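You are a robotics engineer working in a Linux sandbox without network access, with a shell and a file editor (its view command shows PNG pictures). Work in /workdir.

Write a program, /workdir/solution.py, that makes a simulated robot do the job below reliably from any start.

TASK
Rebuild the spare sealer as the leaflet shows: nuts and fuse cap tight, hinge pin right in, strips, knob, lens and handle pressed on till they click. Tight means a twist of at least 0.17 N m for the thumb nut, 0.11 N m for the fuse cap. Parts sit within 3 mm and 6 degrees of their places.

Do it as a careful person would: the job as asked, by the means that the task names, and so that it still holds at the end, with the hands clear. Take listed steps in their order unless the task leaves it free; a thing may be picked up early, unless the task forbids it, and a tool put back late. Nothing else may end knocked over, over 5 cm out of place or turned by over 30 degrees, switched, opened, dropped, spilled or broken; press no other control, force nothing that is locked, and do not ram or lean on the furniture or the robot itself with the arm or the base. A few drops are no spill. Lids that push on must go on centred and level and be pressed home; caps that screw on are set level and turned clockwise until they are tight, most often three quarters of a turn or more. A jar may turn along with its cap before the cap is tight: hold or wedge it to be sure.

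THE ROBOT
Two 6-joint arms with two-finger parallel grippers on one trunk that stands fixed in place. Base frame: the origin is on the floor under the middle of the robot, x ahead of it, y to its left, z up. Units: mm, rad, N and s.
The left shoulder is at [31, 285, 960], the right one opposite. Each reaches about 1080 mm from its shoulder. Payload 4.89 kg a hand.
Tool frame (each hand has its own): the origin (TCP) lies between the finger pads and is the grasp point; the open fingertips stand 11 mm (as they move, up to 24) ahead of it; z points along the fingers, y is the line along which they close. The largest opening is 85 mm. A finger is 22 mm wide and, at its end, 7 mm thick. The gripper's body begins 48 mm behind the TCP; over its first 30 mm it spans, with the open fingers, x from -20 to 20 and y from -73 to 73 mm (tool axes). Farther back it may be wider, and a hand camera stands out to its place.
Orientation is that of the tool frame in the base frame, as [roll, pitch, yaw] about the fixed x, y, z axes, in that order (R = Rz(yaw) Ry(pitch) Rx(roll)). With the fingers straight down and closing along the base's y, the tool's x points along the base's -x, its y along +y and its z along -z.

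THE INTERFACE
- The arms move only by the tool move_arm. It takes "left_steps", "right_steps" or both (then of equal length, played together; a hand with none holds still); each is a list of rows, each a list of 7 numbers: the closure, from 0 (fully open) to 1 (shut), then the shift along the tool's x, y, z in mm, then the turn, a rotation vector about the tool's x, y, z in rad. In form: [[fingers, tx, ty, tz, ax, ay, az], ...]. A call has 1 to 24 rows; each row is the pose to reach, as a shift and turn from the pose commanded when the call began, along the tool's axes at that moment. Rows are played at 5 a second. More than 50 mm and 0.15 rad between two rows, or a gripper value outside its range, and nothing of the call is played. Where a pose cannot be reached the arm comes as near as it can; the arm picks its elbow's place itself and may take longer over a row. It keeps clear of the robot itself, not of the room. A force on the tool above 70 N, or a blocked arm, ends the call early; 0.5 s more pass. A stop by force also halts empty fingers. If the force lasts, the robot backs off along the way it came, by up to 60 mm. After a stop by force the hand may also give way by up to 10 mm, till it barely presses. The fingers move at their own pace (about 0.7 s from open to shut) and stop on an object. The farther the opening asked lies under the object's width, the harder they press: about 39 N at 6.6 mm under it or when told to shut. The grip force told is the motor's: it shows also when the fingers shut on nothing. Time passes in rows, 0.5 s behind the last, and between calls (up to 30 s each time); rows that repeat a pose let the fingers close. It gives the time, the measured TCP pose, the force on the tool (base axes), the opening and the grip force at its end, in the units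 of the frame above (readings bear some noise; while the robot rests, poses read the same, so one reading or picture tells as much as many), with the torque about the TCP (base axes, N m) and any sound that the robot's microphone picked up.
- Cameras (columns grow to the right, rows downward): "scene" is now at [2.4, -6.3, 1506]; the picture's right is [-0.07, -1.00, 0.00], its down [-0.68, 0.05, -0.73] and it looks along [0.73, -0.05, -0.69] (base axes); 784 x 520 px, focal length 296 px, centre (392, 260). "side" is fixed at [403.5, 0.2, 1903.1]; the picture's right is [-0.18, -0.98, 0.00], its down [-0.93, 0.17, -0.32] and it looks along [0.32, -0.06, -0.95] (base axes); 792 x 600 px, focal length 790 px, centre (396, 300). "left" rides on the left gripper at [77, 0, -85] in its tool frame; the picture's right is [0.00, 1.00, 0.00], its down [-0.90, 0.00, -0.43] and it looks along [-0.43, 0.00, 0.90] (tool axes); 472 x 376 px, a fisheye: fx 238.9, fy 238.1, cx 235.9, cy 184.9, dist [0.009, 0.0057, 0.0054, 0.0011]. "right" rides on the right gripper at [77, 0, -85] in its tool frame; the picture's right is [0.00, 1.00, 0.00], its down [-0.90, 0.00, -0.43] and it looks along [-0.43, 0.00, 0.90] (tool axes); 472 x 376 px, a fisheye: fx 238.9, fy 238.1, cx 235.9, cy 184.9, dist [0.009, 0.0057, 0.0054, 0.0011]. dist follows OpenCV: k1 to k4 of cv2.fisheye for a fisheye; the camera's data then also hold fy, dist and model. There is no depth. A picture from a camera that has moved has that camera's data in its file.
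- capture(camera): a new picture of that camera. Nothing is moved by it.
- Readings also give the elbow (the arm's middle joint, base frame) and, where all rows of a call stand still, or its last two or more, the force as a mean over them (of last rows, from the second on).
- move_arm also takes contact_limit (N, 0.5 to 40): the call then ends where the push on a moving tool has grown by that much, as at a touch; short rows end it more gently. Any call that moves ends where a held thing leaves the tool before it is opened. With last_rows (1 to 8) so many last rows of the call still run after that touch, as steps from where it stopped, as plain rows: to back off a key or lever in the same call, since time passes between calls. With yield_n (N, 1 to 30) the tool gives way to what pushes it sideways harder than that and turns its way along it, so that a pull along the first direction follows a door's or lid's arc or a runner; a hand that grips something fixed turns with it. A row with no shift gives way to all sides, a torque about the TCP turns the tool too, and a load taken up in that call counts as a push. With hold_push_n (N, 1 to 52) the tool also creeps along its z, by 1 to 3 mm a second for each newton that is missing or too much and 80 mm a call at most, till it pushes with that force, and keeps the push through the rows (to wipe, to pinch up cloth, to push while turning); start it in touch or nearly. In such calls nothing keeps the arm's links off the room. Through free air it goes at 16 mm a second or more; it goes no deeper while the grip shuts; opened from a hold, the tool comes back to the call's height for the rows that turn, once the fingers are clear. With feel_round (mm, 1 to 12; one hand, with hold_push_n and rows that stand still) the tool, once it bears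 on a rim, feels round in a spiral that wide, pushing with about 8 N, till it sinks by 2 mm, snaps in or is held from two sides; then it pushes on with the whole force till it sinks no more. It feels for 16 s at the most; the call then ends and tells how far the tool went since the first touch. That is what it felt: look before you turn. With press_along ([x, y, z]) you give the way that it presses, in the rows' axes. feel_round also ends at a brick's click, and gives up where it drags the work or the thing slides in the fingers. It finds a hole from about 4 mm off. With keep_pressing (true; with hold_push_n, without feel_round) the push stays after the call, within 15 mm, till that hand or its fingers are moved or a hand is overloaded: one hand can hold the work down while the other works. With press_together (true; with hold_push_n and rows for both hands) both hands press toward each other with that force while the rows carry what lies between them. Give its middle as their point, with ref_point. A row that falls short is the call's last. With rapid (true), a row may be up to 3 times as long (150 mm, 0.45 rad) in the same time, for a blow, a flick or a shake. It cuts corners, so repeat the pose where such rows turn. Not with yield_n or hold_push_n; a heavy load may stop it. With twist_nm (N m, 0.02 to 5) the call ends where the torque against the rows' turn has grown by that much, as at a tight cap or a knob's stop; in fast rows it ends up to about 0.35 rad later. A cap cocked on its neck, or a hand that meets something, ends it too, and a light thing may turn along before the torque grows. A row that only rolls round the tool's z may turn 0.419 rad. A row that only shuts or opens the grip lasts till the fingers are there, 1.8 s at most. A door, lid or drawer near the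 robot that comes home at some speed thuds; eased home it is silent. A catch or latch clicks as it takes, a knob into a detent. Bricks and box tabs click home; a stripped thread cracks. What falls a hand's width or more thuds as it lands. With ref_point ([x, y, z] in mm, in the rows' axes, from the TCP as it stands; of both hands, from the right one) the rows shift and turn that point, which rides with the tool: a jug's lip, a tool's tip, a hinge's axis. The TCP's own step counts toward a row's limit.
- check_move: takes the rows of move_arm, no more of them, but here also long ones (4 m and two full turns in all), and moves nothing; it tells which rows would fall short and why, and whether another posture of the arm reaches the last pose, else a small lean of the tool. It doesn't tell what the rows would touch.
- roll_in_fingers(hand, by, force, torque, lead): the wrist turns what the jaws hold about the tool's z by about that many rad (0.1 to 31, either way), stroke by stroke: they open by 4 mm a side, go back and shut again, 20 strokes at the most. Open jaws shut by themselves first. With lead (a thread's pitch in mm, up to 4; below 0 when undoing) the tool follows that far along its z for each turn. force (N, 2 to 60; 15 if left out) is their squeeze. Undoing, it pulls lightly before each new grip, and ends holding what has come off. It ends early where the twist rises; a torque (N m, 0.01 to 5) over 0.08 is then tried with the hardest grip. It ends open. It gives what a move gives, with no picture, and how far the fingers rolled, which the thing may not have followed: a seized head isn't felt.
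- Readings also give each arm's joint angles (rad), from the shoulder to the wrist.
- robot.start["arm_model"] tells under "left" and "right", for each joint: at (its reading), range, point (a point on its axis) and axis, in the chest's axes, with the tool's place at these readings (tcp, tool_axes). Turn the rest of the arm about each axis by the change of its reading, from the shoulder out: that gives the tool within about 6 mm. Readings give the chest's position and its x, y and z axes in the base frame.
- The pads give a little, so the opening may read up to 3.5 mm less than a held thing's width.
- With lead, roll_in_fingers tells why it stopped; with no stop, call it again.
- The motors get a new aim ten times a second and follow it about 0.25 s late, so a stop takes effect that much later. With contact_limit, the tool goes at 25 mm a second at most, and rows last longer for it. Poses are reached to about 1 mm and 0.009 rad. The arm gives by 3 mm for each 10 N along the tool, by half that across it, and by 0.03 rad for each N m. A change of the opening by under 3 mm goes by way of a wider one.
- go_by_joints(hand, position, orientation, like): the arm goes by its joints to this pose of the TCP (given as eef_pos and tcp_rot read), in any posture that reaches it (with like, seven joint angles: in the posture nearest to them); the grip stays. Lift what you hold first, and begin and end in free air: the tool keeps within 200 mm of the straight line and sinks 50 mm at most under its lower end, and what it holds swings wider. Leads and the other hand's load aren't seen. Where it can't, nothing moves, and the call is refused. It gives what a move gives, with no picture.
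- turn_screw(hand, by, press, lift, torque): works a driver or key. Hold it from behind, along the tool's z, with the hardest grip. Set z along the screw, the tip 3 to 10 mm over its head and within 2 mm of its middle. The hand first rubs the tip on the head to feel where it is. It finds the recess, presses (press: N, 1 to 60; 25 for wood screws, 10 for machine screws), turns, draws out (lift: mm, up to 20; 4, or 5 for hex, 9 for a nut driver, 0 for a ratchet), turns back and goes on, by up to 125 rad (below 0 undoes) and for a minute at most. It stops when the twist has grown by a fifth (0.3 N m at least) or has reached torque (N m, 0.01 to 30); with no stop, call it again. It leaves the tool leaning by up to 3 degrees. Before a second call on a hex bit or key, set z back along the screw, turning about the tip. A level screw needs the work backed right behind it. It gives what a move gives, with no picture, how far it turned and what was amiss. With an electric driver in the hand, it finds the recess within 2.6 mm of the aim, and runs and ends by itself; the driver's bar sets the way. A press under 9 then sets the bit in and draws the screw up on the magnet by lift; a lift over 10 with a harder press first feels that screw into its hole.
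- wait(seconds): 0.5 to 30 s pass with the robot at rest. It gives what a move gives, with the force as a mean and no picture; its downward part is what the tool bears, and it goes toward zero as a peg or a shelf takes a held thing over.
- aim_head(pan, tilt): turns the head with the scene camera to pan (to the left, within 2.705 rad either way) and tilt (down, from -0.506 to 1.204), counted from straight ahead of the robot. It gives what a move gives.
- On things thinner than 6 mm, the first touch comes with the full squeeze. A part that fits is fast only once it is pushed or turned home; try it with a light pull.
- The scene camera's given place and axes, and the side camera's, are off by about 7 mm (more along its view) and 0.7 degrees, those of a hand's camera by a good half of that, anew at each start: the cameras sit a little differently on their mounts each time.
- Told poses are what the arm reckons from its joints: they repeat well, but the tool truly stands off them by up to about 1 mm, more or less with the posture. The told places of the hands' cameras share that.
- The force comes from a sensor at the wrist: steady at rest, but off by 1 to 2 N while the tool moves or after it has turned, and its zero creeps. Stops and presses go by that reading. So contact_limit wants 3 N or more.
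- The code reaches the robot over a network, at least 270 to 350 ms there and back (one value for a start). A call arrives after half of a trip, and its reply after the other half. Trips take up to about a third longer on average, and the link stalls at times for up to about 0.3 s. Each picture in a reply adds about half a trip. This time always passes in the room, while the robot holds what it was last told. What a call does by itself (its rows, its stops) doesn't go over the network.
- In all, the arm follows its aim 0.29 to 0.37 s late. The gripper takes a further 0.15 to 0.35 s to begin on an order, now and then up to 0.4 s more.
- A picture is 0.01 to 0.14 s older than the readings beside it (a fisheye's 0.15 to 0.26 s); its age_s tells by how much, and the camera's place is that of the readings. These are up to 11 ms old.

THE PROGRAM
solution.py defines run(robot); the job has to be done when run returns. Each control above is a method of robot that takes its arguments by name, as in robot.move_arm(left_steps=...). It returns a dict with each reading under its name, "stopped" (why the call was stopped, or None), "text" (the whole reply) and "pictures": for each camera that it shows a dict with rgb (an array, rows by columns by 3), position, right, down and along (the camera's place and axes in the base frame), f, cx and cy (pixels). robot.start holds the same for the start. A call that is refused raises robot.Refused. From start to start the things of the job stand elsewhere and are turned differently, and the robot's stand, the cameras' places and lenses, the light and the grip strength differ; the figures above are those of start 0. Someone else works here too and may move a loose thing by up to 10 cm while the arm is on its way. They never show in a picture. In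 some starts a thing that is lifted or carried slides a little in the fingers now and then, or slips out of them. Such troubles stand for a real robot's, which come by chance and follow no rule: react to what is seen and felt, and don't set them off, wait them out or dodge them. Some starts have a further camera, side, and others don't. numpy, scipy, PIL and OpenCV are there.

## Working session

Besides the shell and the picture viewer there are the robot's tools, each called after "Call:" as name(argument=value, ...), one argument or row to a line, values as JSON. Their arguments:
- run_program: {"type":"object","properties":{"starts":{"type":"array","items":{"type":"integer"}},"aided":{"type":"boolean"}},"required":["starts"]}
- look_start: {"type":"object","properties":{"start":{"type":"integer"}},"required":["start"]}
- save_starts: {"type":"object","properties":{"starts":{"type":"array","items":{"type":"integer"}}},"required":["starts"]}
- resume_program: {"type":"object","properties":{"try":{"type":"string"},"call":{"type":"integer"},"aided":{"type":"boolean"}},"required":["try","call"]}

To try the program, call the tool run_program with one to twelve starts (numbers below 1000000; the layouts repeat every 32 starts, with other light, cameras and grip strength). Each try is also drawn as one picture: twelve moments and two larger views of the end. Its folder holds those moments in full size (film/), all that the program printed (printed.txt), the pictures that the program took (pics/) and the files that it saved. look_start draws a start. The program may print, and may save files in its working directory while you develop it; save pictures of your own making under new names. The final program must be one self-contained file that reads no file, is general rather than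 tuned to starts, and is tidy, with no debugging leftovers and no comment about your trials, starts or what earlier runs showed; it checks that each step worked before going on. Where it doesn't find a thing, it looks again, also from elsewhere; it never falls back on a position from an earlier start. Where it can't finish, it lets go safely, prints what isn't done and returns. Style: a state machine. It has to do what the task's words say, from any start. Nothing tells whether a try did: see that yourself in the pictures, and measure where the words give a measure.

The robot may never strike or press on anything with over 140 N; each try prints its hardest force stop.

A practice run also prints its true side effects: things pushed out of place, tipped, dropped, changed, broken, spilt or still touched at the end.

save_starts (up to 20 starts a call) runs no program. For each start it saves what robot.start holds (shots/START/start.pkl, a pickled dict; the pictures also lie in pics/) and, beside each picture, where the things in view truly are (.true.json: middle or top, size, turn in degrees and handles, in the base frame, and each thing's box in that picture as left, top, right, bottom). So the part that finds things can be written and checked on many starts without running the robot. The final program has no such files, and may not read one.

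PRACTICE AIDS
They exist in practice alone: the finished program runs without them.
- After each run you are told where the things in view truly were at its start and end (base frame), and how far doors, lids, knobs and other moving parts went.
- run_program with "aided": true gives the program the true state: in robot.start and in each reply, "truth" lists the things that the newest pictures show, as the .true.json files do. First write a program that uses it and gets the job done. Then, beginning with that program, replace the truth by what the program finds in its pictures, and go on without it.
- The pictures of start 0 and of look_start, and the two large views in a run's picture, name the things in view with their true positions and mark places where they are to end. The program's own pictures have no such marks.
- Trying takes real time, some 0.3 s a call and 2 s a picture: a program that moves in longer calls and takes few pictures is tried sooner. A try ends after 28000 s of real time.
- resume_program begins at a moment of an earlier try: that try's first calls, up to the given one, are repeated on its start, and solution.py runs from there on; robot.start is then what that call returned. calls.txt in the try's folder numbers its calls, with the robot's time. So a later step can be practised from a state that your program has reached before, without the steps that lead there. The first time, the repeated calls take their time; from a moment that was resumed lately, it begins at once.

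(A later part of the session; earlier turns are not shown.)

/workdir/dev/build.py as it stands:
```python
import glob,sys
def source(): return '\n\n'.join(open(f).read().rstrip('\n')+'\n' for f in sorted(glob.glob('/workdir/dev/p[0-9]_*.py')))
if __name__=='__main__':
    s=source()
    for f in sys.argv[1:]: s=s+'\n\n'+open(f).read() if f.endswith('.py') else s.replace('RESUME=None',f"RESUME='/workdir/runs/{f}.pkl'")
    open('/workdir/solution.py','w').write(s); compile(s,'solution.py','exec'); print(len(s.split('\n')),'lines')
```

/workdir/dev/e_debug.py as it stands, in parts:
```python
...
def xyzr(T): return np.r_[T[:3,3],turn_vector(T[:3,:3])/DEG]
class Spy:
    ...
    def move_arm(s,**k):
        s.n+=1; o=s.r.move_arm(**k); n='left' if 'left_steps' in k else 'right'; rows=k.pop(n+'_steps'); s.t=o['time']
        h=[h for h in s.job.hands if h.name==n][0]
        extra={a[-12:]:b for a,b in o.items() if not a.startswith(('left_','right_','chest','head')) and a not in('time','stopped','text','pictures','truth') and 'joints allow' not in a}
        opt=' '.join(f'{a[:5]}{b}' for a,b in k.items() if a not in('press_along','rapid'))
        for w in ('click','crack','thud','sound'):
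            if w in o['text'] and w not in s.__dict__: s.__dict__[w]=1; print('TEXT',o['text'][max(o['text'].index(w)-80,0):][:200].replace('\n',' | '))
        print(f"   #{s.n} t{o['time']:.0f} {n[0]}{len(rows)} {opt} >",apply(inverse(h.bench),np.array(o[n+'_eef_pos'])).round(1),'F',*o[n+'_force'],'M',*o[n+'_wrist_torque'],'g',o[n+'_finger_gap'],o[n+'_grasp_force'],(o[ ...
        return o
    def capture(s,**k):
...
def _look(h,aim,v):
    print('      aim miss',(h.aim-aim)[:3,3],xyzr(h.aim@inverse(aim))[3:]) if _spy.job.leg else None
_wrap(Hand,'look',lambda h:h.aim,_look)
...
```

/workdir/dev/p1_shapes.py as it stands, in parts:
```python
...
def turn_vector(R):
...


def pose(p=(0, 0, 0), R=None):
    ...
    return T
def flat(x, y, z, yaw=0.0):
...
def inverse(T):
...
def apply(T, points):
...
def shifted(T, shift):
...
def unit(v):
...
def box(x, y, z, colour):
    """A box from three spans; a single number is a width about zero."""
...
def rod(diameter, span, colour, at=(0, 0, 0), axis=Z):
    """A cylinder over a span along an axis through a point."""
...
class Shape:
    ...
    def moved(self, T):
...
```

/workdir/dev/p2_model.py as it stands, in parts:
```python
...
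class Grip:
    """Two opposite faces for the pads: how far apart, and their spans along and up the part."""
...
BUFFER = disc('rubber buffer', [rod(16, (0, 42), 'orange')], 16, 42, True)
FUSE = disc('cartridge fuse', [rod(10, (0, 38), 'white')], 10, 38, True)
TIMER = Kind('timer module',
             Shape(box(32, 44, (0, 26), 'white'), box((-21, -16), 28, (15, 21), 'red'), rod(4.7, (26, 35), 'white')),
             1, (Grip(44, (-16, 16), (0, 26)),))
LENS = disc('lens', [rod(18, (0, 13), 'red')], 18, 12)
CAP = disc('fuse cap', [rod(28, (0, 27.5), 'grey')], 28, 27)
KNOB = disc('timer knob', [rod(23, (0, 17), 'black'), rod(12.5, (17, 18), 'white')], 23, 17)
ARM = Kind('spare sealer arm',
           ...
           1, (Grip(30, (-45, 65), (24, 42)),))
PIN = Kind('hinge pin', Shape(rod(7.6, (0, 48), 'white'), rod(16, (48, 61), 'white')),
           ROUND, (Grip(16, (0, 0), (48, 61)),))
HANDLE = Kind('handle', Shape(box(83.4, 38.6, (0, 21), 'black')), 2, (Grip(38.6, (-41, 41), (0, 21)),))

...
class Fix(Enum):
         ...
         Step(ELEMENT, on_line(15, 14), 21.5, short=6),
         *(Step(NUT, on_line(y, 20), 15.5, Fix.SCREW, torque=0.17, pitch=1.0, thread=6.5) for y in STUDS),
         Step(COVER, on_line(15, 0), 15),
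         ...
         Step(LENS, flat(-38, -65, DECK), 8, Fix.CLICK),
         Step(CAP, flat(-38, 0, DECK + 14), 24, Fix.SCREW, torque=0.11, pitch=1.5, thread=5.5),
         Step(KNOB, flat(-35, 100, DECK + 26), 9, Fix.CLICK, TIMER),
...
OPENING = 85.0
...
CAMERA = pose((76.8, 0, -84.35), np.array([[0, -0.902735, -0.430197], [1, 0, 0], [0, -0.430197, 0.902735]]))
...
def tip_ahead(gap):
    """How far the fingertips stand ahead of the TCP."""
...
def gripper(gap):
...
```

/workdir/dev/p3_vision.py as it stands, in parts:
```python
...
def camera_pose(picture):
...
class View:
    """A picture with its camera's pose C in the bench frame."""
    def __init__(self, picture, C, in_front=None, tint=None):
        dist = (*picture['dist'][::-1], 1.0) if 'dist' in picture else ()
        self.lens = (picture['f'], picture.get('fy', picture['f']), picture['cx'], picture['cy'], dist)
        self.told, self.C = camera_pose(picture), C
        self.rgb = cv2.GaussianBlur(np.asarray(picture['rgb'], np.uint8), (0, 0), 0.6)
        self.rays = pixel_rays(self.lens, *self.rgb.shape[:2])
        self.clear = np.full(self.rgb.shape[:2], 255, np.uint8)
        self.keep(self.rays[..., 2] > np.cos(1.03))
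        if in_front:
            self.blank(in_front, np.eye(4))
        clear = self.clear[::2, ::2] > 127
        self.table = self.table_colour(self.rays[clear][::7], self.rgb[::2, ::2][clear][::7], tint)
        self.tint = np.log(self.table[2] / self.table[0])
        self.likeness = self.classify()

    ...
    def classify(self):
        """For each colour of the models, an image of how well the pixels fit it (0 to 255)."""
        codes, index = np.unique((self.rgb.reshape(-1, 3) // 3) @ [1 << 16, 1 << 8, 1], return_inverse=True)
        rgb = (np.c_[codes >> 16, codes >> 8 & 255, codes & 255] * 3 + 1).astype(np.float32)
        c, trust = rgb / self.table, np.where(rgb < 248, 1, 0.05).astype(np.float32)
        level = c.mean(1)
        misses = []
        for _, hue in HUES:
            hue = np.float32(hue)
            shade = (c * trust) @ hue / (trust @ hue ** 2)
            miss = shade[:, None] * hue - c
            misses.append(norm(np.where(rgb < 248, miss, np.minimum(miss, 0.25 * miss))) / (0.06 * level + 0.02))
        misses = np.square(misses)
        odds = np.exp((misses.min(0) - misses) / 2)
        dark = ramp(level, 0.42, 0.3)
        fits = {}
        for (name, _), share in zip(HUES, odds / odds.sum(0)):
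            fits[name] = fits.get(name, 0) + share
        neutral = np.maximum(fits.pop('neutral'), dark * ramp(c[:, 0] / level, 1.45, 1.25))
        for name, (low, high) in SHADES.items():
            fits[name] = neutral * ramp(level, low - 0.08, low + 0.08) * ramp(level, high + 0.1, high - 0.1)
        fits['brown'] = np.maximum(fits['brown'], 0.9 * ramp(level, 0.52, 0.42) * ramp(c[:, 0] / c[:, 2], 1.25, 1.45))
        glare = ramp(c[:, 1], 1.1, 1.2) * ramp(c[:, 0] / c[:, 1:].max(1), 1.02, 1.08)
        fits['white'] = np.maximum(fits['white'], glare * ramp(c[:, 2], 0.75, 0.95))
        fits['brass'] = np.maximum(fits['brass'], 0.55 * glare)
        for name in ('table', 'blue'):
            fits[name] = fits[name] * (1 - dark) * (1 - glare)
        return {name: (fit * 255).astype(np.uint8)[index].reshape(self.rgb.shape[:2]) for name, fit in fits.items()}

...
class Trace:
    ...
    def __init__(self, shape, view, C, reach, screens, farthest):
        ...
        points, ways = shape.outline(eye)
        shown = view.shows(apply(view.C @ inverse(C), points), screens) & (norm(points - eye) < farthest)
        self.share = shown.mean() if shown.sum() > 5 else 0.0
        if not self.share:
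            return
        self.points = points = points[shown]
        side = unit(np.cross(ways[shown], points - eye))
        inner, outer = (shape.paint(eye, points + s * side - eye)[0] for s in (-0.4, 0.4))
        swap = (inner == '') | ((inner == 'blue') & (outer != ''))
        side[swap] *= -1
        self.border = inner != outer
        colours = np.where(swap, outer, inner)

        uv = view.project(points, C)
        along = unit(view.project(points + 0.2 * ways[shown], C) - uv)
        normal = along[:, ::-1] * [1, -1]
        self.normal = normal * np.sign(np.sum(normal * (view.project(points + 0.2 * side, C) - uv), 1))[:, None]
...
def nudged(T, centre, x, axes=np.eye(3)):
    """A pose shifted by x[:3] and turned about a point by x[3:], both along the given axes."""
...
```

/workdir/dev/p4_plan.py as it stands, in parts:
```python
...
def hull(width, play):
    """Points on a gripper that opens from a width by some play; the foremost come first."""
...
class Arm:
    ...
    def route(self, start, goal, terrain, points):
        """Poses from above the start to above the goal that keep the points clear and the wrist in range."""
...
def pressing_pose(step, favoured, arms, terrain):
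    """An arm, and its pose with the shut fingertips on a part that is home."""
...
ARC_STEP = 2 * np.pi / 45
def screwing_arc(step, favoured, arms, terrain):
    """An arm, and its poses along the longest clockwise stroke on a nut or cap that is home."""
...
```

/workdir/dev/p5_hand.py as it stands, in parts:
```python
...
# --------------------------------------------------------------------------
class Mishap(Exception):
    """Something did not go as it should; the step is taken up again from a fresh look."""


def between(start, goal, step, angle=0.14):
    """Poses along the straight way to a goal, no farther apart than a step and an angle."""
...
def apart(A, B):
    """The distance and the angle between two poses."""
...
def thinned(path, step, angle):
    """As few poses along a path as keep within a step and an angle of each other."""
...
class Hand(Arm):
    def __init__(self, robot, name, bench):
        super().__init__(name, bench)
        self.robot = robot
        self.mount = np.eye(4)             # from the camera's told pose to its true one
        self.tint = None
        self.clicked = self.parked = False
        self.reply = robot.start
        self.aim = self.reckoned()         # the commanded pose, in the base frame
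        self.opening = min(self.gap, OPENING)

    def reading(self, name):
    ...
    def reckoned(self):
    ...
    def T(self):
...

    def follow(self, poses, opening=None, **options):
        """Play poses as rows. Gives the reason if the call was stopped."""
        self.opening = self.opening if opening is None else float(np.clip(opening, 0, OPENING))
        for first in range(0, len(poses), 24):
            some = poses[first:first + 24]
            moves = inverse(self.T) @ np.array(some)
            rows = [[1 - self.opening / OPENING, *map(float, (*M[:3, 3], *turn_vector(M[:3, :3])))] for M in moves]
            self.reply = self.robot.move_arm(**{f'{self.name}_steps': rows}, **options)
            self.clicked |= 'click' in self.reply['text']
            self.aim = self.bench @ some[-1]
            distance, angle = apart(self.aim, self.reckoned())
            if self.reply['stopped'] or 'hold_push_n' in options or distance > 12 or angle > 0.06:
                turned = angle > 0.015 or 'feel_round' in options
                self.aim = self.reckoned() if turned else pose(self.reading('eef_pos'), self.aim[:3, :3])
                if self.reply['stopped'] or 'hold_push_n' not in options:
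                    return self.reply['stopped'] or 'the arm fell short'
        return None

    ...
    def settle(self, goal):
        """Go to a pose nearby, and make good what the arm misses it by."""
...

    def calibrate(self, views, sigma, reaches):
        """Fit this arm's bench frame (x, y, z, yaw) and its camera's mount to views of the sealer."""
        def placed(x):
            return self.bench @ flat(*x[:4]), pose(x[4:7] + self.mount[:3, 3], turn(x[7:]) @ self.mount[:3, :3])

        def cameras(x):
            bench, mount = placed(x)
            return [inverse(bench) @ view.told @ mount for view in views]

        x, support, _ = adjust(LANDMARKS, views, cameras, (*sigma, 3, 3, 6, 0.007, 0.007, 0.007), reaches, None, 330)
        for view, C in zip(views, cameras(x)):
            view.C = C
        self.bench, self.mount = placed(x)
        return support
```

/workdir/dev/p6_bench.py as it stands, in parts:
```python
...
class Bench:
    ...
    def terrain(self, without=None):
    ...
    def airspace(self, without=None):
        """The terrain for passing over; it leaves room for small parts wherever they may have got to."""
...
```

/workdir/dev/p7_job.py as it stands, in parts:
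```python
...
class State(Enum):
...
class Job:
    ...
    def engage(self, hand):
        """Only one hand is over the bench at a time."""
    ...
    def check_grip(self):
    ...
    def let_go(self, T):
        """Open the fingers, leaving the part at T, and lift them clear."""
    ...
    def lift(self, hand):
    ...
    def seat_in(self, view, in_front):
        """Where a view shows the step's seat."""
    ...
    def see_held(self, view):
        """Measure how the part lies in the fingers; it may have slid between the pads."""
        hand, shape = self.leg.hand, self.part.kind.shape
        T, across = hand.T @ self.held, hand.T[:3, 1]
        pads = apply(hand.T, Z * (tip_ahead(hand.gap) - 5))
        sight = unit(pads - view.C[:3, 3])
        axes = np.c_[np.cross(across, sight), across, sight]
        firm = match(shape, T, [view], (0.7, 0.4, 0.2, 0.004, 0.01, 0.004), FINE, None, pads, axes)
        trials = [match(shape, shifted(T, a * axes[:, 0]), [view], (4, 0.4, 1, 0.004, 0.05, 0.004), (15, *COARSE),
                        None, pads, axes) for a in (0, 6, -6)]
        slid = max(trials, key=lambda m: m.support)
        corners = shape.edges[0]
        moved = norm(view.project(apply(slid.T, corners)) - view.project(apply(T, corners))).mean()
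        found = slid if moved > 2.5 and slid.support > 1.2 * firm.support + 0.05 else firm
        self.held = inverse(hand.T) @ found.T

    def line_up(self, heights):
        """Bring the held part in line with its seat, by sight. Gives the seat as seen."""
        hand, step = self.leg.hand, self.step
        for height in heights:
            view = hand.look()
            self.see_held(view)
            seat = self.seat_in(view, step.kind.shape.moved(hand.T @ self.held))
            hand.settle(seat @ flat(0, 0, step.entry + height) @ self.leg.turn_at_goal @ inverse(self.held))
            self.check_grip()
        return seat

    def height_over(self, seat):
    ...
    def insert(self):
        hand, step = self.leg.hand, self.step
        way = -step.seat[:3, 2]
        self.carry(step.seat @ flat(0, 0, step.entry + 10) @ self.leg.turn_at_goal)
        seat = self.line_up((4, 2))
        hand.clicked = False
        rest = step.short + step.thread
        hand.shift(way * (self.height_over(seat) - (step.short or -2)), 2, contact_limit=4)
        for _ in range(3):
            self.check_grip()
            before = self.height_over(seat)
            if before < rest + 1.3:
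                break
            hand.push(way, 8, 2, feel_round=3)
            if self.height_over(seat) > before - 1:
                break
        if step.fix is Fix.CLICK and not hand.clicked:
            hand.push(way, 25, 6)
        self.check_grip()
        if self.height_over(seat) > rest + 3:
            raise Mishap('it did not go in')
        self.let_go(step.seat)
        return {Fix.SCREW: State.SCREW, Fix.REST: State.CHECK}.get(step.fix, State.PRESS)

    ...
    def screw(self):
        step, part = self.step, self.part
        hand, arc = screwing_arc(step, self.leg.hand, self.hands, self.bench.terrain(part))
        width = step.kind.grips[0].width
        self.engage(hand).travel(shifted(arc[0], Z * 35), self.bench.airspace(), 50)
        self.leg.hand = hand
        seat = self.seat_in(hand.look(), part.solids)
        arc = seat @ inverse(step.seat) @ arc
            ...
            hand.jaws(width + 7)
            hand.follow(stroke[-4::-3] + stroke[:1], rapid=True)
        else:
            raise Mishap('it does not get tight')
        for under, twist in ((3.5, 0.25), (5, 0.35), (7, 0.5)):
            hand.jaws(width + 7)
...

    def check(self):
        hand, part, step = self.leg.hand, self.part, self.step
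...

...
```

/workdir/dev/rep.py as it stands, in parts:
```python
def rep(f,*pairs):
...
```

View /workdir/v/a.png

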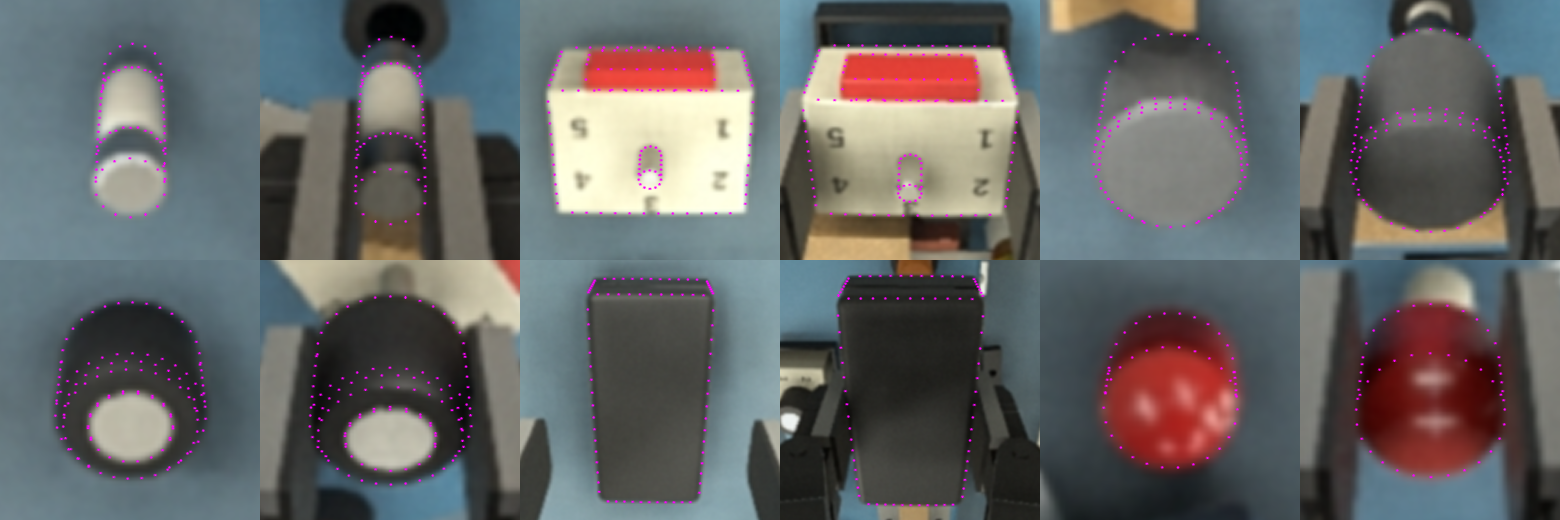

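```bash
cd /workdir && cat > /tmp/e.py <<'E'
import sys; sys.path.insert(0,'/workdir/dev')
from rep import rep
rep('p2_model.py',
"[rod(10, (0, 38), 'white')], 10, 38, True)","[rod(10, (9.2, 28.8), 'white'), rod(10, (0, 9.2), 'metal'), rod(10, (28.8, 38), 'metal')],\n            10, 38, True)",
"Shape(box(32, 44, (0, 26), 'white'), box((-21, -16), 28, (15, 21), 'red'), rod(4.7, (26, 35), 'white'))",
"Shape(box(32, 44, (0, 25.4), 'white'), box((-21, -16), 27.6, (14, 24.6), 'red'),\n                   rod(4.7, (25.4, 35), 'white'))",
"[rod(28, (0, 27.5), 'grey')], 28, 27)","[rod(27, (0, 26.2), 'grey'), rod(24.6, (26.2, 28), 'grey')], 28, 27)",
"[rod(23, (0, 17), 'black'), rod(12.5, (17, 18), 'white')], 23, 17)","[rod(22.4, (0, 15.5), 'black'), rod(19.8, (15.5, 17.5), 'black'),\n                           rod(12.2, (17.5, 18), 'white')], 23, 17)",
"Shape(box(83.4, 38.6, (0, 21), 'black')), 2, (Grip(38.6,","Shape(box(82.6, 38.7, (0, 21), 'black')), 2, (Grip(40,",
"Shape(rod(7.6, (0, 48), 'white'), rod(16, (48, 61), 'white'))","Shape(rod(7.6, (0, 48), 'metal'), rod(16, (48, 61), 'metal'))",
"pitch=1.0, thread=6.5)","pitch=1.0, thread=6.1)","pitch=1.5, thread=5.5)","pitch=1.5, thread=4.8)")
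rep('p3_vision.py',"        for name in ('table', 'blue'):\n","        fits['metal'] = np.maximum(fits['white'], 0.7 * fits['grey'])\n        for name in ('table', 'blue'):\n",
"(inner == 'blue') & (outer != ''))","np.isin(inner, ('blue', 'metal')) & (outer != ''))")
rep('p5_hand.py',
"        self.clicked = self.parked = False\n","        self.parked = False\n        self.heard = ''                    # the sounds since this was last cleared\n",
"        self.opening = min(self.gap, OPENING)\n","        self.doubt = SCATTER               # the covariance of its error\n        self.opening = min(self.gap, OPENING)\n",
"class Mishap(","SCATTER = np.diag([0.45] * 3 + [0.004] * 3) ** 2      # of the poses reached about those commanded\nGIVE = 0.3                                 # mm by which the arm gives for each newton\n\n\nclass Mishap(",
("    def follow(self","    def calibrate"),'''    def track(self, aim):
        """Note a newly commanded pose. Rows are relative, so the readings are used to keep it from drifting."""
        lever = np.eye(6)
        lever[:3, 3:] = np.cross(np.eye(3), (aim - self.aim)[:3, 3]).T
        doubt = lever @ self.doubt @ lever.T + SCATTER / 200
        gain = doubt @ np.linalg.inv(doubt + SCATTER)
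        measured = self.reckoned()
        miss = np.r_[(measured - aim)[:3, 3], turn_vector(measured[:3, :3] @ aim[:3, :3].T)]
        self.aim, self.doubt = nudged(aim, aim[:3, 3], gain @ miss), doubt - gain @ doubt

    def follow(self, poses, opening=None, **options):
        """Play poses as rows. Gives the reason if the call was stopped."""
        self.opening = self.opening if opening is None else float(np.clip(opening, 0, OPENING))
        for first in range(0, len(poses), 24):
            some = poses[first:first + 24]
            moves = inverse(self.T) @ np.array(some)
            rows = [[1 - self.opening / OPENING, *map(float, (*M[:3, 3], *turn_vector(M[:3, :3])))] for M in moves]
            self.reply = self.robot.move_arm(**{f'{self.name}_steps': rows}, **options)
            self.heard += self.reply.get('heard') or ''
            aim, measured, stopped = self.bench @ some[-1], self.reckoned(), self.reply['stopped']
            if stopped and "on the row's line" in stopped and apart(aim, self.aim)[1] < 0.003:
                way = unit((aim - self.aim)[:3, 3])
                aim = shifted(self.aim, way * (way @ (measured - self.aim)[:3, 3]))
            elif stopped or 'hold_push_n' in options:
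                aim, self.doubt = measured, 2 * SCATTER
            distance, angle = apart(aim, measured)
            if distance > 10 or angle > 0.06:
                aim, self.doubt, stopped = measured, 100 * SCATTER, stopped or 'the arm fell short'
            if stopped:
                self.aim, self.doubt = aim, self.doubt + SCATTER / 4
                return stopped
            if apart(aim, self.aim)[0] > 0.01:
                self.track(aim)
        return None

    def move(self, goal, step=20.0, opening=None, **options):
        return self.follow(between(self.T, goal, step), opening, **options)

    def shift(self, way, step=20.0, opening=None, **options):
        return self.move(shifted(self.T, way), step, opening, **options)

    def jaws(self, opening):
        self.follow([self.T], opening)

    def feel(self, way, radius):
        """Press along a way and feel round for a hole."""
        along = [float(a) for a in way @ self.T[:3, :3]]
        if not self.follow([self.T] * 2, hold_push_n=8, press_along=along, feel_round=radius):
            self.aim = shifted(self.reckoned(), -GIVE * self.reading('force'))
            self.doubt = np.diag([2.0] * 3 + [0.004] * 3) ** 2
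            self.move(self.actual)

    def travel(self, goal, terrain, opening=None, load=None):
        """Go to a pose over the top of everything; load holds points of a carried part, in the tool frame."""
        widths = {round(self.gap), round(self.gap if opening is None else opening)}
        points = np.vstack([hull(min(w, OPENING), 0) for w in widths] + ([] if load is None else [load]))
        path = self.route(self.T, goal, terrain, points)
        self.parked = False
        step, angle = (46, 0.3) if load is None else (26, 0.14)
        poses = between(self.T, path[0], step / 2) + thinned(path, step, angle) + between(path[-1], goal, 15)
        stopped = self.follow(poses + [goal], opening, rapid=load is None)
        if stopped:
            raise Mishap(f'the {self.name} hand was held up: {stopped}')

    def look(self):
        picture = self.robot.capture(camera=self.name)['pictures'][self.name]
        told = inverse(self.bench) @ camera_pose(picture)
        fingers = Shape(*gripper(min(self.gap, OPENING)).moved(inverse(CAMERA @ self.mount))[:14])
        view = View(picture, told @ self.mount, fingers, self.tint)
        view.tool = told @ inverse(CAMERA)
        self.tint = view.tint if self.tint is None else self.tint
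        return view

''')
rep('p3_vision.py',"        self.told, self.C = camera_pose(picture), C\n","        self.told, self.C = camera_pose(picture), C\n        self.tool = None                   # the pose of the hand that bears the camera\n")
rep('p7_job.py',
("        T, across = hand.T @ self.held","        sight ="),'''        T, across = view.tool @ self.held, view.tool[:3, 1]
        pads = apply(view.tool, Z * (tip_ahead(hand.gap) - 5))
''',"self.held = inverse(hand.T) @ found.T","self.held = inverse(view.tool) @ found.T",
"hand.settle(seat @ flat(0, 0, step.entry + height) @ self.leg.turn_at_goal @ inverse(self.held))",
"hand.move(seat @ flat(0, 0, step.entry + height) @ self.leg.turn_at_goal @ inverse(self.held), 4)",
"seat = self.line_up((4, 2))","seat = self.line_up((6, 4))",
("        hand.clicked = False\n        rest","    def check(self)"),'''        hand.heard = ''
        rest = step.short + step.thread
        for radius in (3, 3, 4, 0):
            hand.shift(way * (self.height_over(seat) - (step.short or -4)), 2, contact_limit=4)
            self.check_grip()
            before = self.height_over(seat)
            if before < rest + 1.5 or 'snap' in hand.heard or not radius:
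                break
            hand.feel(way, radius)
            if not rest + 1.5 < self.height_over(seat) < before - 1:
                break
        self.check_grip()
        if step.fix is Fix.CLICK:
            for force in (10, 30):
                hand.shift(way * (3 + GIVE * force), 2, contact_limit=force)
                if 'snap' in hand.heard:
                    break
            else:
                raise Mishap('it did not click')
        elif self.height_over(seat) > rest + 3:
            raise Mishap('it did not go in')
        self.let_go(step.seat)
        return {Fix.SCREW: State.SCREW, Fix.PUSH: State.PRESS}.get(step.fix, State.CHECK)

    def press(self):
        step, part = self.step, self.part
        way = -step.seat[:3, 2]
        hand, tool = pressing_pose(step, self.leg.hand, self.hands, self.bench.terrain(part))
        self.engage(hand).travel(shifted(tool, -way * (step.short + 9)), self.bench.airspace(), 0)
        hand.move(shifted(tool, way * 7), 2, contact_limit=12)
        left = (tool - hand.actual)[:3, 3] @ way
        hand.shift(-way * 6)
        self.lift(hand)
        self.leg.hand = hand
        if left > 2:
            raise Mishap('it could not be pressed home')
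        return State.CHECK

    def screw(self):
        """Turn in strokes until the pads slip on the part with more than the twist asked for."""
        step, part = self.step, self.part
        hand, arc = screwing_arc(step, self.leg.hand, self.hands, self.bench.terrain(part))
        width = step.kind.grips[0].width
        self.engage(hand).travel(shifted(arc[0], Z * 35), self.bench.airspace(), 50)
        self.leg.hand = hand
        seat = self.seat_in(hand.look(), part.solids)
        arc = seat @ inverse(step.seat) @ arc
        sweep = (len(arc) - 1) * ARC_STEP
        stroke = [shifted(T, Z * step.pitch * (sweep - k * ARC_STEP) / (2 * np.pi)) for k, T in enumerate(arc)]
        hand.jaws(width + 7)
        hand.move(stroke[0], 5, contact_limit=6)
        squeeze = 4.5
        for _ in range(int(1.3 * 2 * np.pi * step.thread / step.pitch / sweep) + 5):
            hand.jaws(width - squeeze)
            if hand.reading('grasp_force') < 3 or hand.gap > width + 3:
                raise Mishap('it is not on its thread')
            hand.follow(stroke[2::2], rapid=True)
            twist = hand.reading('wrist_torque')[2]
            hand.jaws(width + 7)
            twist -= hand.reading('wrist_torque')[2]
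            if twist > step.torque + 0.08:
                break
            if twist > 0.06:
                squeeze, stroke = squeeze + 1.8, stroke[:9]
                hand.follow([T for T in arc[::-3] if apart(T, hand.T)[1] >= 0][:0] + self.back(hand, arc), rapid=True)
            else:
                hand.follow(self.back(hand, arc), rapid=True)
        else:
            raise Mishap('it does not get tight')
        self.lift(hand)
        return State.CHECK

''')
rep('p7_job.py',("            if twist > 0.06:\n","        else:\n            raise Mishap('it does not get"),'''            hand.follow(stroke[-4::-3] + stroke[:1], rapid=True)
            if twist > 0.06:
                squeeze, stroke = squeeze + 1.8, stroke[:11]
''')
rep('e_debug.py',"        for w in ('click','crack','thud','sound'):\n","""        key=''.join(c for c in (o['stopped'] or '').split('):')[-1] if not c.isdigit())
        if key and key not in s.__dict__: s.__dict__[key]=1; print('STOP',o['stopped'])
        for w in ('click','crack','sound'):
""","""    print('      aim miss',(h.aim-aim)[:3,3],xyzr(h.aim@inverse(aim))[3:]) if""","""    print('      aim miss',(v.tool-h.T)[:3,3],xyzr(v.tool@inverse(h.T))[3:]) if""",
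" and 'joints allow' not in a}"," and 'joints allow' not in a and 'stopped in' not in a}")
E
python3 /tmp/e.py && python3 dev/build.py dev/e_debug.py
```

```text
1807 lines
```

Call:
run_program(
  starts=[0,1,2,3,4,9,11,12],
  aided=true,
)

```text
start 0: the program ran to its end; ended at 1321 s after 567 calls; force stops 0; side effects: none; picture: runs/012_start0/film.png
truly, at the start (base frame, mm): ceramic bush middle [885.0, -496.0, 747.0], turned -21.0 degrees; ceramic bush middle [875.0, -335.0, 747.0], turned -55.0 degrees; insulating bar middle [769.0, -331.0, 749.0], turned -101.0 degrees; heating element middle [694.0, -111.0, 757.0], turned -88.0 degrees; glass cloth cover middle [837.0, 164.0, 749.0], turned 5.0 degrees; timer module middle [783.0, 271.0, 757.0], turned 180.0 degrees; cartridge fuse middle [675.0, -366.0, 759.0], turned -90.0 degrees; rubber buffer middle [838.0, -371.0, 761.0], turned 0.0 degrees; spare sealer arm middle [650.0, -112.0, 776.0], turned -90.0 degrees; hinge pin middle [661.0, -440.0, 756.0], turned -87.0 degrees; thumb nut middle [1060.0, -359.0, 746.0], turned 96.0 degrees; thumb nut middle [876.0, -446.0, 746.0], turned -41.0 degrees; clamp strip middle [840.0, 225.0, 753.0], turned 0.0 degrees; clamp strip middle [974.0, 323.0, 753.0], turned -26.0 degrees; timer knob middle [721.0, -493.0, 749.0], turned 157.0 degrees; fuse cap middle [815.0, -497.0, 754.0], turned 40.0 degrees
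truly, at the end (base frame, mm): ceramic bush middle [893.0, 25.0, 797.0], turned 79.0 degrees; ceramic bush middle [893.0, -215.0, 797.0], turned 146.0 degrees; insulating bar middle [894.0, -95.0, 797.0], turned -90.0 degrees; heating element middle [893.0, -95.0, 807.0], turned -90.0 degrees; glass cloth cover middle [892.0, -95.0, 799.0], turned 90.0 degrees; timer module middle [826.0, -10.0, 807.0], turned -90.0 degrees; cartridge fuse middle [825.0, -111.0, 809.0], turned -70.0 degrees; rubber buffer middle [838.0, -371.0, 761.0], turned 0.0 degrees; spare sealer arm middle [893.0, -101.0, 834.0], turned -90.0 degrees; hinge pin middle [888.0, -270.0, 829.0], turned -90.0 degrees; thumb nut middle [893.0, 25.0, 816.0], turned 85.0 degrees; thumb nut middle [893.0, -215.0, 816.0], turned -30.0 degrees; clamp strip middle [914.0, -95.0, 805.0], turned 90.0 degrees; clamp strip middle [872.0, -95.0, 805.0], turned 90.0 degrees; timer knob middle [829.0, -10.0, 825.0], turned -164.0 degrees; fuse cap middle [825.0, -110.0, 818.0], turned 32.0 degrees

start 1: the program ran to its end; ended at 1111 s after 537 calls; force stops 0; side effects: none; picture: runs/012_start1/film.png
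truly, at the start (base frame, mm): ceramic bush middle [824.0, -580.0, 747.0], turned 149.0 degrees; ceramic bush middle [682.0, -534.0, 747.0], turned -72.0 degrees; insulating bar middle [762.0, -123.0, 747.0], turned -88.0 degrees; heating element middle [710.0, -200.0, 761.0], turned -86.0 degrees; glass cloth cover middle [887.0, 93.0, 749.0], turned -163.0 degrees; timer module middle [740.0, 93.0, 757.0], turned 29.0 degrees; cartridge fuse middle [742.0, -449.0, 759.0], turned 44.0 degrees; rubber buffer middle [987.0, -319.0, 761.0], turned -79.0 degrees; spare sealer arm middle [650.0, -162.0, 776.0], turned -90.0 degrees; hinge pin middle [656.0, -454.0, 749.0], turned -93.0 degrees; thumb nut middle [828.0, -384.0, 746.0], turned -92.0 degrees; thumb nut middle [814.0, -433.0, 746.0], turned 110.0 degrees; clamp strip middle [840.0, 193.0, 753.0], turned 13.0 degrees; clamp strip middle [752.0, 274.0, 753.0], turned 171.0 degrees; timer knob middle [830.0, -495.0, 749.0], turned -105.0 degrees; fuse cap middle [941.0, -499.0, 754.0], turned -115.0 degrees
truly, at the end (base frame, mm): ceramic bush middle [893.0, -265.0, 797.0], turned -101.0 degrees; ceramic bush middle [893.0, -26.0, 797.0], turned 78.0 degrees; insulating bar middle [893.0, -145.0, 797.0], turned -90.0 degrees; heating element middle [893.0, -145.0, 807.0], turned 90.0 degrees; glass cloth cover middle [893.0, -145.0, 799.0], turned -90.0 degrees; timer module middle [826.0, -60.0, 807.0], turned -90.0 degrees; cartridge fuse middle [825.0, -160.0, 809.0], turned 64.0 degrees; rubber buffer middle [893.0, 15.0, 811.0], turned 12.0 degrees; spare sealer arm middle [894.0, -151.0, 834.0], turned -90.0 degrees; hinge pin middle [888.0, -320.0, 829.0], turned -90.0 degrees; thumb nut middle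 [893.0, -265.0, 816.0], turned -32.0 degrees; thumb nut middle [893.0, -25.0, 816.0], turned 81.0 degrees; clamp strip middle [872.0, -145.0, 805.0], turned 90.0 degrees; clamp strip middle [914.0, -145.0, 805.0], turned -90.0 degrees; timer knob middle [828.0, -60.0, 825.0], turned -65.0 degrees; fuse cap middle [825.0, -160.0, 818.0], turned -134.0 degrees

start 2: the program ran to its end; ended at 1274 s after 588 calls; force stops 0; side effects: none; picture: runs/012_start2/film.png
truly, at the start (base frame, mm): ceramic bush middle [762.0, -255.0, 747.0], turned 116.0 degrees; ceramic bush middle [1050.0, -396.0, 747.0], turned -55.0 degrees; insulating bar middle [740.0, -110.0, 765.0], turned -90.0 degrees; heating element middle [702.0, -110.0, 761.0], turned -90.0 degrees; glass cloth cover middle [912.0, 145.0, 749.0], turned -22.0 degrees; timer module middle [742.0, 159.0, 757.0], turned -119.0 degrees; cartridge fuse middle [694.0, -463.0, 759.0], turned 73.0 degrees; rubber buffer middle [940.0, -347.0, 761.0], turned 55.0 degrees; spare sealer arm middle [650.0, -112.0, 776.0], turned -90.0 degrees; hinge pin middle [750.0, -471.0, 746.0], turned -128.0 degrees; thumb nut middle [799.0, -337.0, 746.0], turned -74.0 degrees; thumb nut middle [896.0, -449.0, 746.0], turned -129.0 degrees; clamp strip middle [704.0, 235.0, 753.0], turned -5.0 degrees; clamp strip middle [965.0, 311.0, 753.0], turned 13.0 degrees; timer knob middle [739.0, -571.0, 749.0], turned 148.0 degrees; fuse cap middle [748.0, -384.0, 754.0], turned -151.0 degrees
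truly, at the end (base frame, mm): ceramic bush middle [893.0, -215.0, 797.0], turned 32.0 degrees; ceramic bush middle [893.0, 24.0, 797.0], turned -16.0 degrees; insulating bar middle [894.0, -96.0, 797.0], turned -90.0 degrees; heating element middle [893.0, -95.0, 807.0], turned -90.0 degrees; glass cloth cover middle [893.0, -95.0, 799.0], turned -90.0 degrees; timer module middle [825.0, -11.0, 807.0], turned -90.0 degrees; cartridge fuse middle [826.0, -110.0, 809.0], turned 103.0 degrees; rubber buffer middle [892.0, 65.0, 811.0], turned 126.0 degrees; spare sealer arm middle [893.0, -101.0, 834.0], turned -90.0 degrees; hinge pin middle [750.0, -471.0, 746.0], turned -128.0 degrees; thumb nut middle [893.0, 25.0, 816.0], turned -110.0 degrees; thumb nut middle [893.0, -215.0, 816.0], turned -117.0 degrees; clamp strip middle [914.0, -95.0, 805.0], turned 90.0 degrees; clamp strip middle [872.0, -95.0, 805.0], turned 90.0 degrees; timer knob middle [828.0, -11.0, 825.0], turned -172.0 degrees; fuse cap middle [825.0, -110.0, 818.0], turned -175.0 degrees

start 3: the program ran to its end; ended at 969 s after 428 calls; force stops 0; side effects: none; picture: runs/012_start3/film.png
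truly, at the start (base frame, mm): ceramic bush middle [1050.0, -414.0, 747.0], turned -154.0 degrees; ceramic bush middle [785.0, -92.0, 747.0], turned 28.0 degrees; insulating bar middle [916.0, -264.0, 747.0], turned 177.0 degrees; heating element middle [709.0, -61.0, 761.0], turned -93.0 degrees; glass cloth cover middle [819.0, 168.0, 749.0], turned -14.0 degrees; timer module middle [828.0, 383.0, 757.0], turned 132.0 degrees; cartridge fuse middle [617.0, -312.0, 759.0], turned 125.0 degrees; rubber buffer middle [758.0, -545.0, 761.0], turned 9.0 degrees; spare sealer arm middle [650.0, -62.0, 776.0], turned -90.0 degrees; hinge pin middle [647.0, -406.0, 746.0], turned -101.0 degrees; thumb nut middle [905.0, -299.0, 746.0], turned -104.0 degrees; thumb nut middle [879.0, -384.0, 746.0], turned -56.0 degrees; clamp strip middle [806.0, 265.0, 753.0], turned -2.0 degrees; clamp strip middle [845.0, 309.0, 753.0], turned 8.0 degrees; timer knob middle [736.0, -371.0, 749.0], turned -93.0 degrees; fuse cap middle [954.0, -337.0, 754.0], turned 95.0 degrees
truly, at the end (base frame, mm): ceramic bush middle [892.0, 75.0, 797.0], turned -95.0 degrees; ceramic bush middle [892.0, -165.0, 797.0], turned 116.0 degrees; insulating bar middle [894.0, -46.0, 797.0], turned 90.0 degrees; heating element middle [892.0, -45.0, 810.0], turned -90.0 degrees; glass cloth cover middle [816.0, 161.0, 749.0], turned -10.0 degrees; timer module middle [763.0, 98.0, 761.0], turned 33.0 degrees; cartridge fuse middle [825.0, -60.0, 809.0], turned 144.0 degrees; rubber buffer middle [758.0, -545.0, 761.0], turned 9.0 degrees; spare sealer arm middle [652.0, -58.0, 776.0], turned -92.0 degrees; hinge pin middle [647.0, -406.0, 746.0], turned -101.0 degrees; thumb nut middle [893.0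, 75.0, 817.0], turned -66.0 degrees; thumb nut middle [893.0, -165.0, 821.0], turned -10.0 degrees; clamp strip middle [872.0, -45.0, 805.0], turned -90.0 degrees; clamp strip middle [836.0, 286.0, 746.0], turned 7.0 degrees; timer knob middle [822.0, 99.0, 799.0], turned -86.0 degrees; fuse cap middle [825.0, -60.0, 818.0], turned 60.0 degrees

start 4: the program ran to its end; ended at 1146 s after 482 calls; force stops 0; side effects: none; picture: runs/012_start4/film.png
truly, at the start (base frame, mm): ceramic bush middle [768.0, -358.0, 747.0], turned -112.0 degrees; ceramic bush middle [719.0, -501.0, 747.0], turned -104.0 degrees; insulating bar middle [773.0, 135.0, 761.0], turned 95.0 degrees; heating element middle [706.0, -100.0, 761.0], turned -93.0 degrees; glass cloth cover middle [852.0, 184.0, 749.0], turned 12.0 degrees; timer module middle [679.0, 198.0, 757.0], turned 55.0 degrees; cartridge fuse middle [848.0, -345.0, 759.0], turned 66.0 degrees; rubber buffer middle [963.0, -142.0, 761.0], turned -7.0 degrees; spare sealer arm middle [650.0, -62.0, 776.0], turned -90.0 degrees; hinge pin middle [646.0, -362.0, 746.0], turned -153.0 degrees; thumb nut middle [771.0, -283.0, 746.0], turned -159.0 degrees; thumb nut middle [959.0, -404.0, 746.0], turned -99.0 degrees; clamp strip middle [937.0, 278.0, 753.0], turned -1.0 degrees; clamp strip middle [863.0, 348.0, 753.0], turned 169.0 degrees; timer knob middle [759.0, -457.0, 749.0], turned -100.0 degrees; fuse cap middle [849.0, -412.0, 754.0], turned -79.0 degrees
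truly, at the end (base frame, mm): ceramic bush middle [892.0, -165.0, 797.0], turned -13.0 degrees; ceramic bush middle [893.0, 75.0, 797.0], turned -24.0 degrees; insulating bar middle [893.0, -46.0, 797.0], turned -90.0 degrees; heating element middle [893.0, -46.0, 807.0], turned -90.0 degrees; glass cloth cover middle [893.0, -45.0, 799.0], turned 90.0 degrees; timer module middle [825.0, 39.0, 807.0], turned -90.0 degrees; cartridge fuse middle [824.0, -61.0, 809.0], turned 85.0 degrees; rubber buffer middle [893.0, 116.0, 811.0], turned 32.0 degrees; spare sealer arm middle [894.0, -52.0, 834.0], turned -90.0 degrees; hinge pin middle [888.0, -221.0, 829.0], turned -90.0 degrees; thumb nut middle [893.0, -165.0, 816.0], turned -167.0 degrees; thumb nut middle [893.0, 75.0, 816.0], turned -87.0 degrees; clamp strip middle [845.0, 230.0, 753.0], turned 47.0 degrees; clamp strip middle [872.0, -45.0, 805.0], turned 90.0 degrees; timer knob middle [827.0, 39.0, 825.0], turned -70.0 degrees; fuse cap middle [825.0, -60.0, 818.0], turned -113.0 degrees

start 9: the program ran to its end; ended at 1157 s after 498 calls; force stops 0; side effects: none; picture: runs/012_start9/film.png
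truly, at the start (base frame, mm): ceramic bush middle [832.0, -510.0, 747.0], turned -95.0 degrees; ceramic bush middle [754.0, -632.0, 747.0], turned -76.0 degrees; insulating bar middle [696.0, -391.0, 747.0], turned -132.0 degrees; heating element middle [645.0, -372.0, 761.0], turned -134.0 degrees; glass cloth cover middle [897.0, -255.0, 749.0], turned -53.0 degrees; timer module middle [959.0, -411.0, 757.0], turned 95.0 degrees; cartridge fuse middle [453.0, -577.0, 759.0], turned -60.0 degrees; rubber buffer middle [405.0, -494.0, 761.0], turned -139.0 degrees; spare sealer arm middle [593.0, -326.0, 776.0], turned -135.0 degrees; hinge pin middle [482.0, -646.0, 746.0], turned 128.0 degrees; thumb nut middle [593.0, -627.0, 746.0], turned 84.0 degrees; thumb nut middle [577.0, -700.0, 746.0], turned -122.0 degrees; clamp strip middle [976.0, -224.0, 753.0], turned -49.0 degrees; clamp strip middle [1046.0, -177.0, 753.0], turned 133.0 degrees; timer knob middle [400.0, -657.0, 749.0], turned -90.0 degrees; fuse cap middle [539.0, -745.0, 754.0], turned -4.0 degrees
truly, at the end (base frame, mm): ceramic bush middle [691.0, -571.0, 797.0], turned -6.0 degrees; ceramic bush middle [861.0, -402.0, 797.0], turned 23.0 degrees; insulating bar middle [777.0, -486.0, 797.0], turned -135.0 degrees; heating element middle [776.0, -487.0, 807.0], turned -135.0 degrees; glass cloth cover middle [777.0, -486.0, 799.0], turned 44.0 degrees; timer module middle [789.0, -380.0, 807.0], turned -135.0 degrees; cartridge fuse middle [718.0, -449.0, 809.0], turned -28.0 degrees; rubber buffer middle [891.0, -373.0, 811.0], turned -79.0 degrees; spare sealer arm middle [773.0, -492.0, 834.0], turned -135.0 degrees; hinge pin middle [649.0, -607.0, 829.0], turned -135.0 degrees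; thumb nut middle [861.0, -402.0, 816.0], turned 14.0 degrees; thumb nut middle [692.0, -571.0, 816.0], turned -65.0 degrees; clamp strip middle [791.0, -501.0, 805.0], turned 45.0 degrees; clamp strip middle [762.0, -472.0, 805.0], turned -135.0 degrees; timer knob middle [791.0, -381.0, 825.0], turned -39.0 degrees; fuse cap middle [718.0, -449.0, 818.0], turned -32.0 degrees

start 11: the program ran to its end; ended at 1157 s after 490 calls; force stops 0; side effects: none; picture: runs/012_start11/film.png
truly, at the start (base frame, mm): ceramic bush middle [945.0, 122.0, 747.0], turned -17.0 degrees; ceramic bush middle [849.0, 240.0, 747.0], turned 119.0 degrees; insulating bar middle [504.0, 544.0, 753.0], turned 134.0 degrees; heating element middle [610.0, 383.0, 761.0], turned -45.0 degrees; glass cloth cover middle [516.0, 677.0, 749.0], turned 40.0 degrees; timer module middle [479.0, 875.0, 757.0], turned -110.0 degrees; cartridge fuse middle [903.0, 237.0, 759.0], turned 66.0 degrees; rubber buffer middle [796.0, 270.0, 761.0], turned -111.0 degrees; spare sealer arm middle [574.0, 345.0, 776.0], turned -45.0 degrees; hinge pin middle [773.0, 118.0, 746.0], turned 137.0 degrees; thumb nut middle [892.0, 302.0, 746.0], turned -151.0 degrees; thumb nut middle [947.0, 285.0, 746.0], turned -117.0 degrees; clamp strip middle [476.0, 732.0, 753.0], turned 47.0 degrees; clamp strip middle [395.0, 769.0, 753.0], turned -134.0 degrees; timer knob middle [953.0, 229.0, 749.0], turned 145.0 degrees; fuse cap middle [1013.0, 238.0, 754.0], turned 130.0 degrees
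truly, at the end (base frame, mm): ceramic bush middle [819.0, 444.0, 797.0], turned -47.0 degrees; ceramic bush middle [649.0, 614.0, 797.0], turned 79.0 degrees; insulating bar middle [734.0, 529.0, 797.0], turned 135.0 degrees; heating element middle [734.0, 529.0, 807.0], turned -45.0 degrees; glass cloth cover middle [733.0, 529.0, 799.0], turned -45.0 degrees; timer module middle [626.0, 541.0, 807.0], turned -45.0 degrees; cartridge fuse middle [697.0, 470.0, 809.0], turned 86.0 degrees; rubber buffer middle [620.0, 642.0, 811.0], turned -115.0 degrees; spare sealer arm middle [737.0, 522.0, 834.0], turned -44.0 degrees; hinge pin middle [855.0, 402.0, 829.0], turned -44.0 degrees; thumb nut middle [649.0, 614.0, 816.0], turned -137.0 degrees; thumb nut middle [819.0, 444.0, 816.0], turned -145.0 degrees; clamp strip middle [719.0, 514.0, 805.0], turned -45.0 degrees; clamp strip middle [749.0, 544.0, 805.0], turned 135.0 degrees; timer knob middle [628.0, 543.0, 825.0], turned 135.0 degrees; fuse cap middle [696.0, 470.0, 818.0], turned 116.0 degrees

start 12: the program ran to its end; ended at 1055 s after 419 calls; force stops 0; side effects: none; picture: runs/012_start12/film.png
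truly, at the start (base frame, mm): ceramic bush middle [859.0, -376.0, 747.0], turned 51.0 degrees; ceramic bush middle [900.0, -260.0, 747.0], turned 55.0 degrees; insulating bar middle [826.0, 202.0, 747.0], turned -175.0 degrees; heating element middle [722.0, -14.0, 761.0], turned -90.0 degrees; glass cloth cover middle [816.0, 244.0, 749.0], turned 7.0 degrees; timer module middle [654.0, 254.0, 757.0], turned -9.0 degrees; cartridge fuse middle [734.0, -237.0, 759.0], turned -55.0 degrees; rubber buffer middle [627.0, -306.0, 761.0], turned -5.0 degrees; spare sealer arm middle [650.0, -12.0, 776.0], turned -90.0 degrees; hinge pin middle [699.0, -434.0, 746.0], turned -178.0 degrees; thumb nut middle [833.0, -262.0, 746.0], turned 32.0 degrees; thumb nut middle [943.0, -377.0, 746.0], turned 69.0 degrees; clamp strip middle [912.0, 331.0, 753.0], turned 3.0 degrees; clamp strip middle [918.0, 412.0, 753.0], turned 13.0 degrees; timer knob middle [789.0, -350.0, 749.0], turned -81.0 degrees; fuse cap middle [725.0, -332.0, 754.0], turned 139.0 degrees
truly, at the end (base frame, mm): ceramic bush middle [892.0, -115.0, 797.0], turned 148.0 degrees; ceramic bush middle [850.0, -227.0, 747.0], turned 61.0 degrees; insulating bar middle [893.0, 4.0, 797.0], turned 90.0 degrees; heating element middle [848.0, 13.0, 801.0], turned -112.0 degrees; glass cloth cover middle [749.0, 50.0, 762.0], turned 86.0 degrees; timer module middle [826.0, 90.0, 807.0], turned -90.0 degrees; cartridge fuse middle [824.0, -11.0, 809.0], turned -35.0 degrees; rubber buffer middle [894.0, 165.0, 811.0], turned -34.0 degrees; spare sealer arm middle [894.0, -1.0, 834.0], turned -90.0 degrees; hinge pin middle [888.0, -170.0, 829.0], turned -90.0 degrees; thumb nut middle [913.0, -133.0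, 802.0], turned -102.0 degrees; thumb nut middle [893.0, 125.0, 813.0], turned -109.0 degrees; clamp strip middle [914.0, 5.0, 805.0], turned -90.0 degrees; clamp strip middle [875.0, 3.0, 810.0], turned -93.0 degrees; timer knob middle [829.0, 90.0, 825.0], turned -12.0 degrees; fuse cap middle [825.0, -10.0, 818.0], turned 106.0 degrees
```

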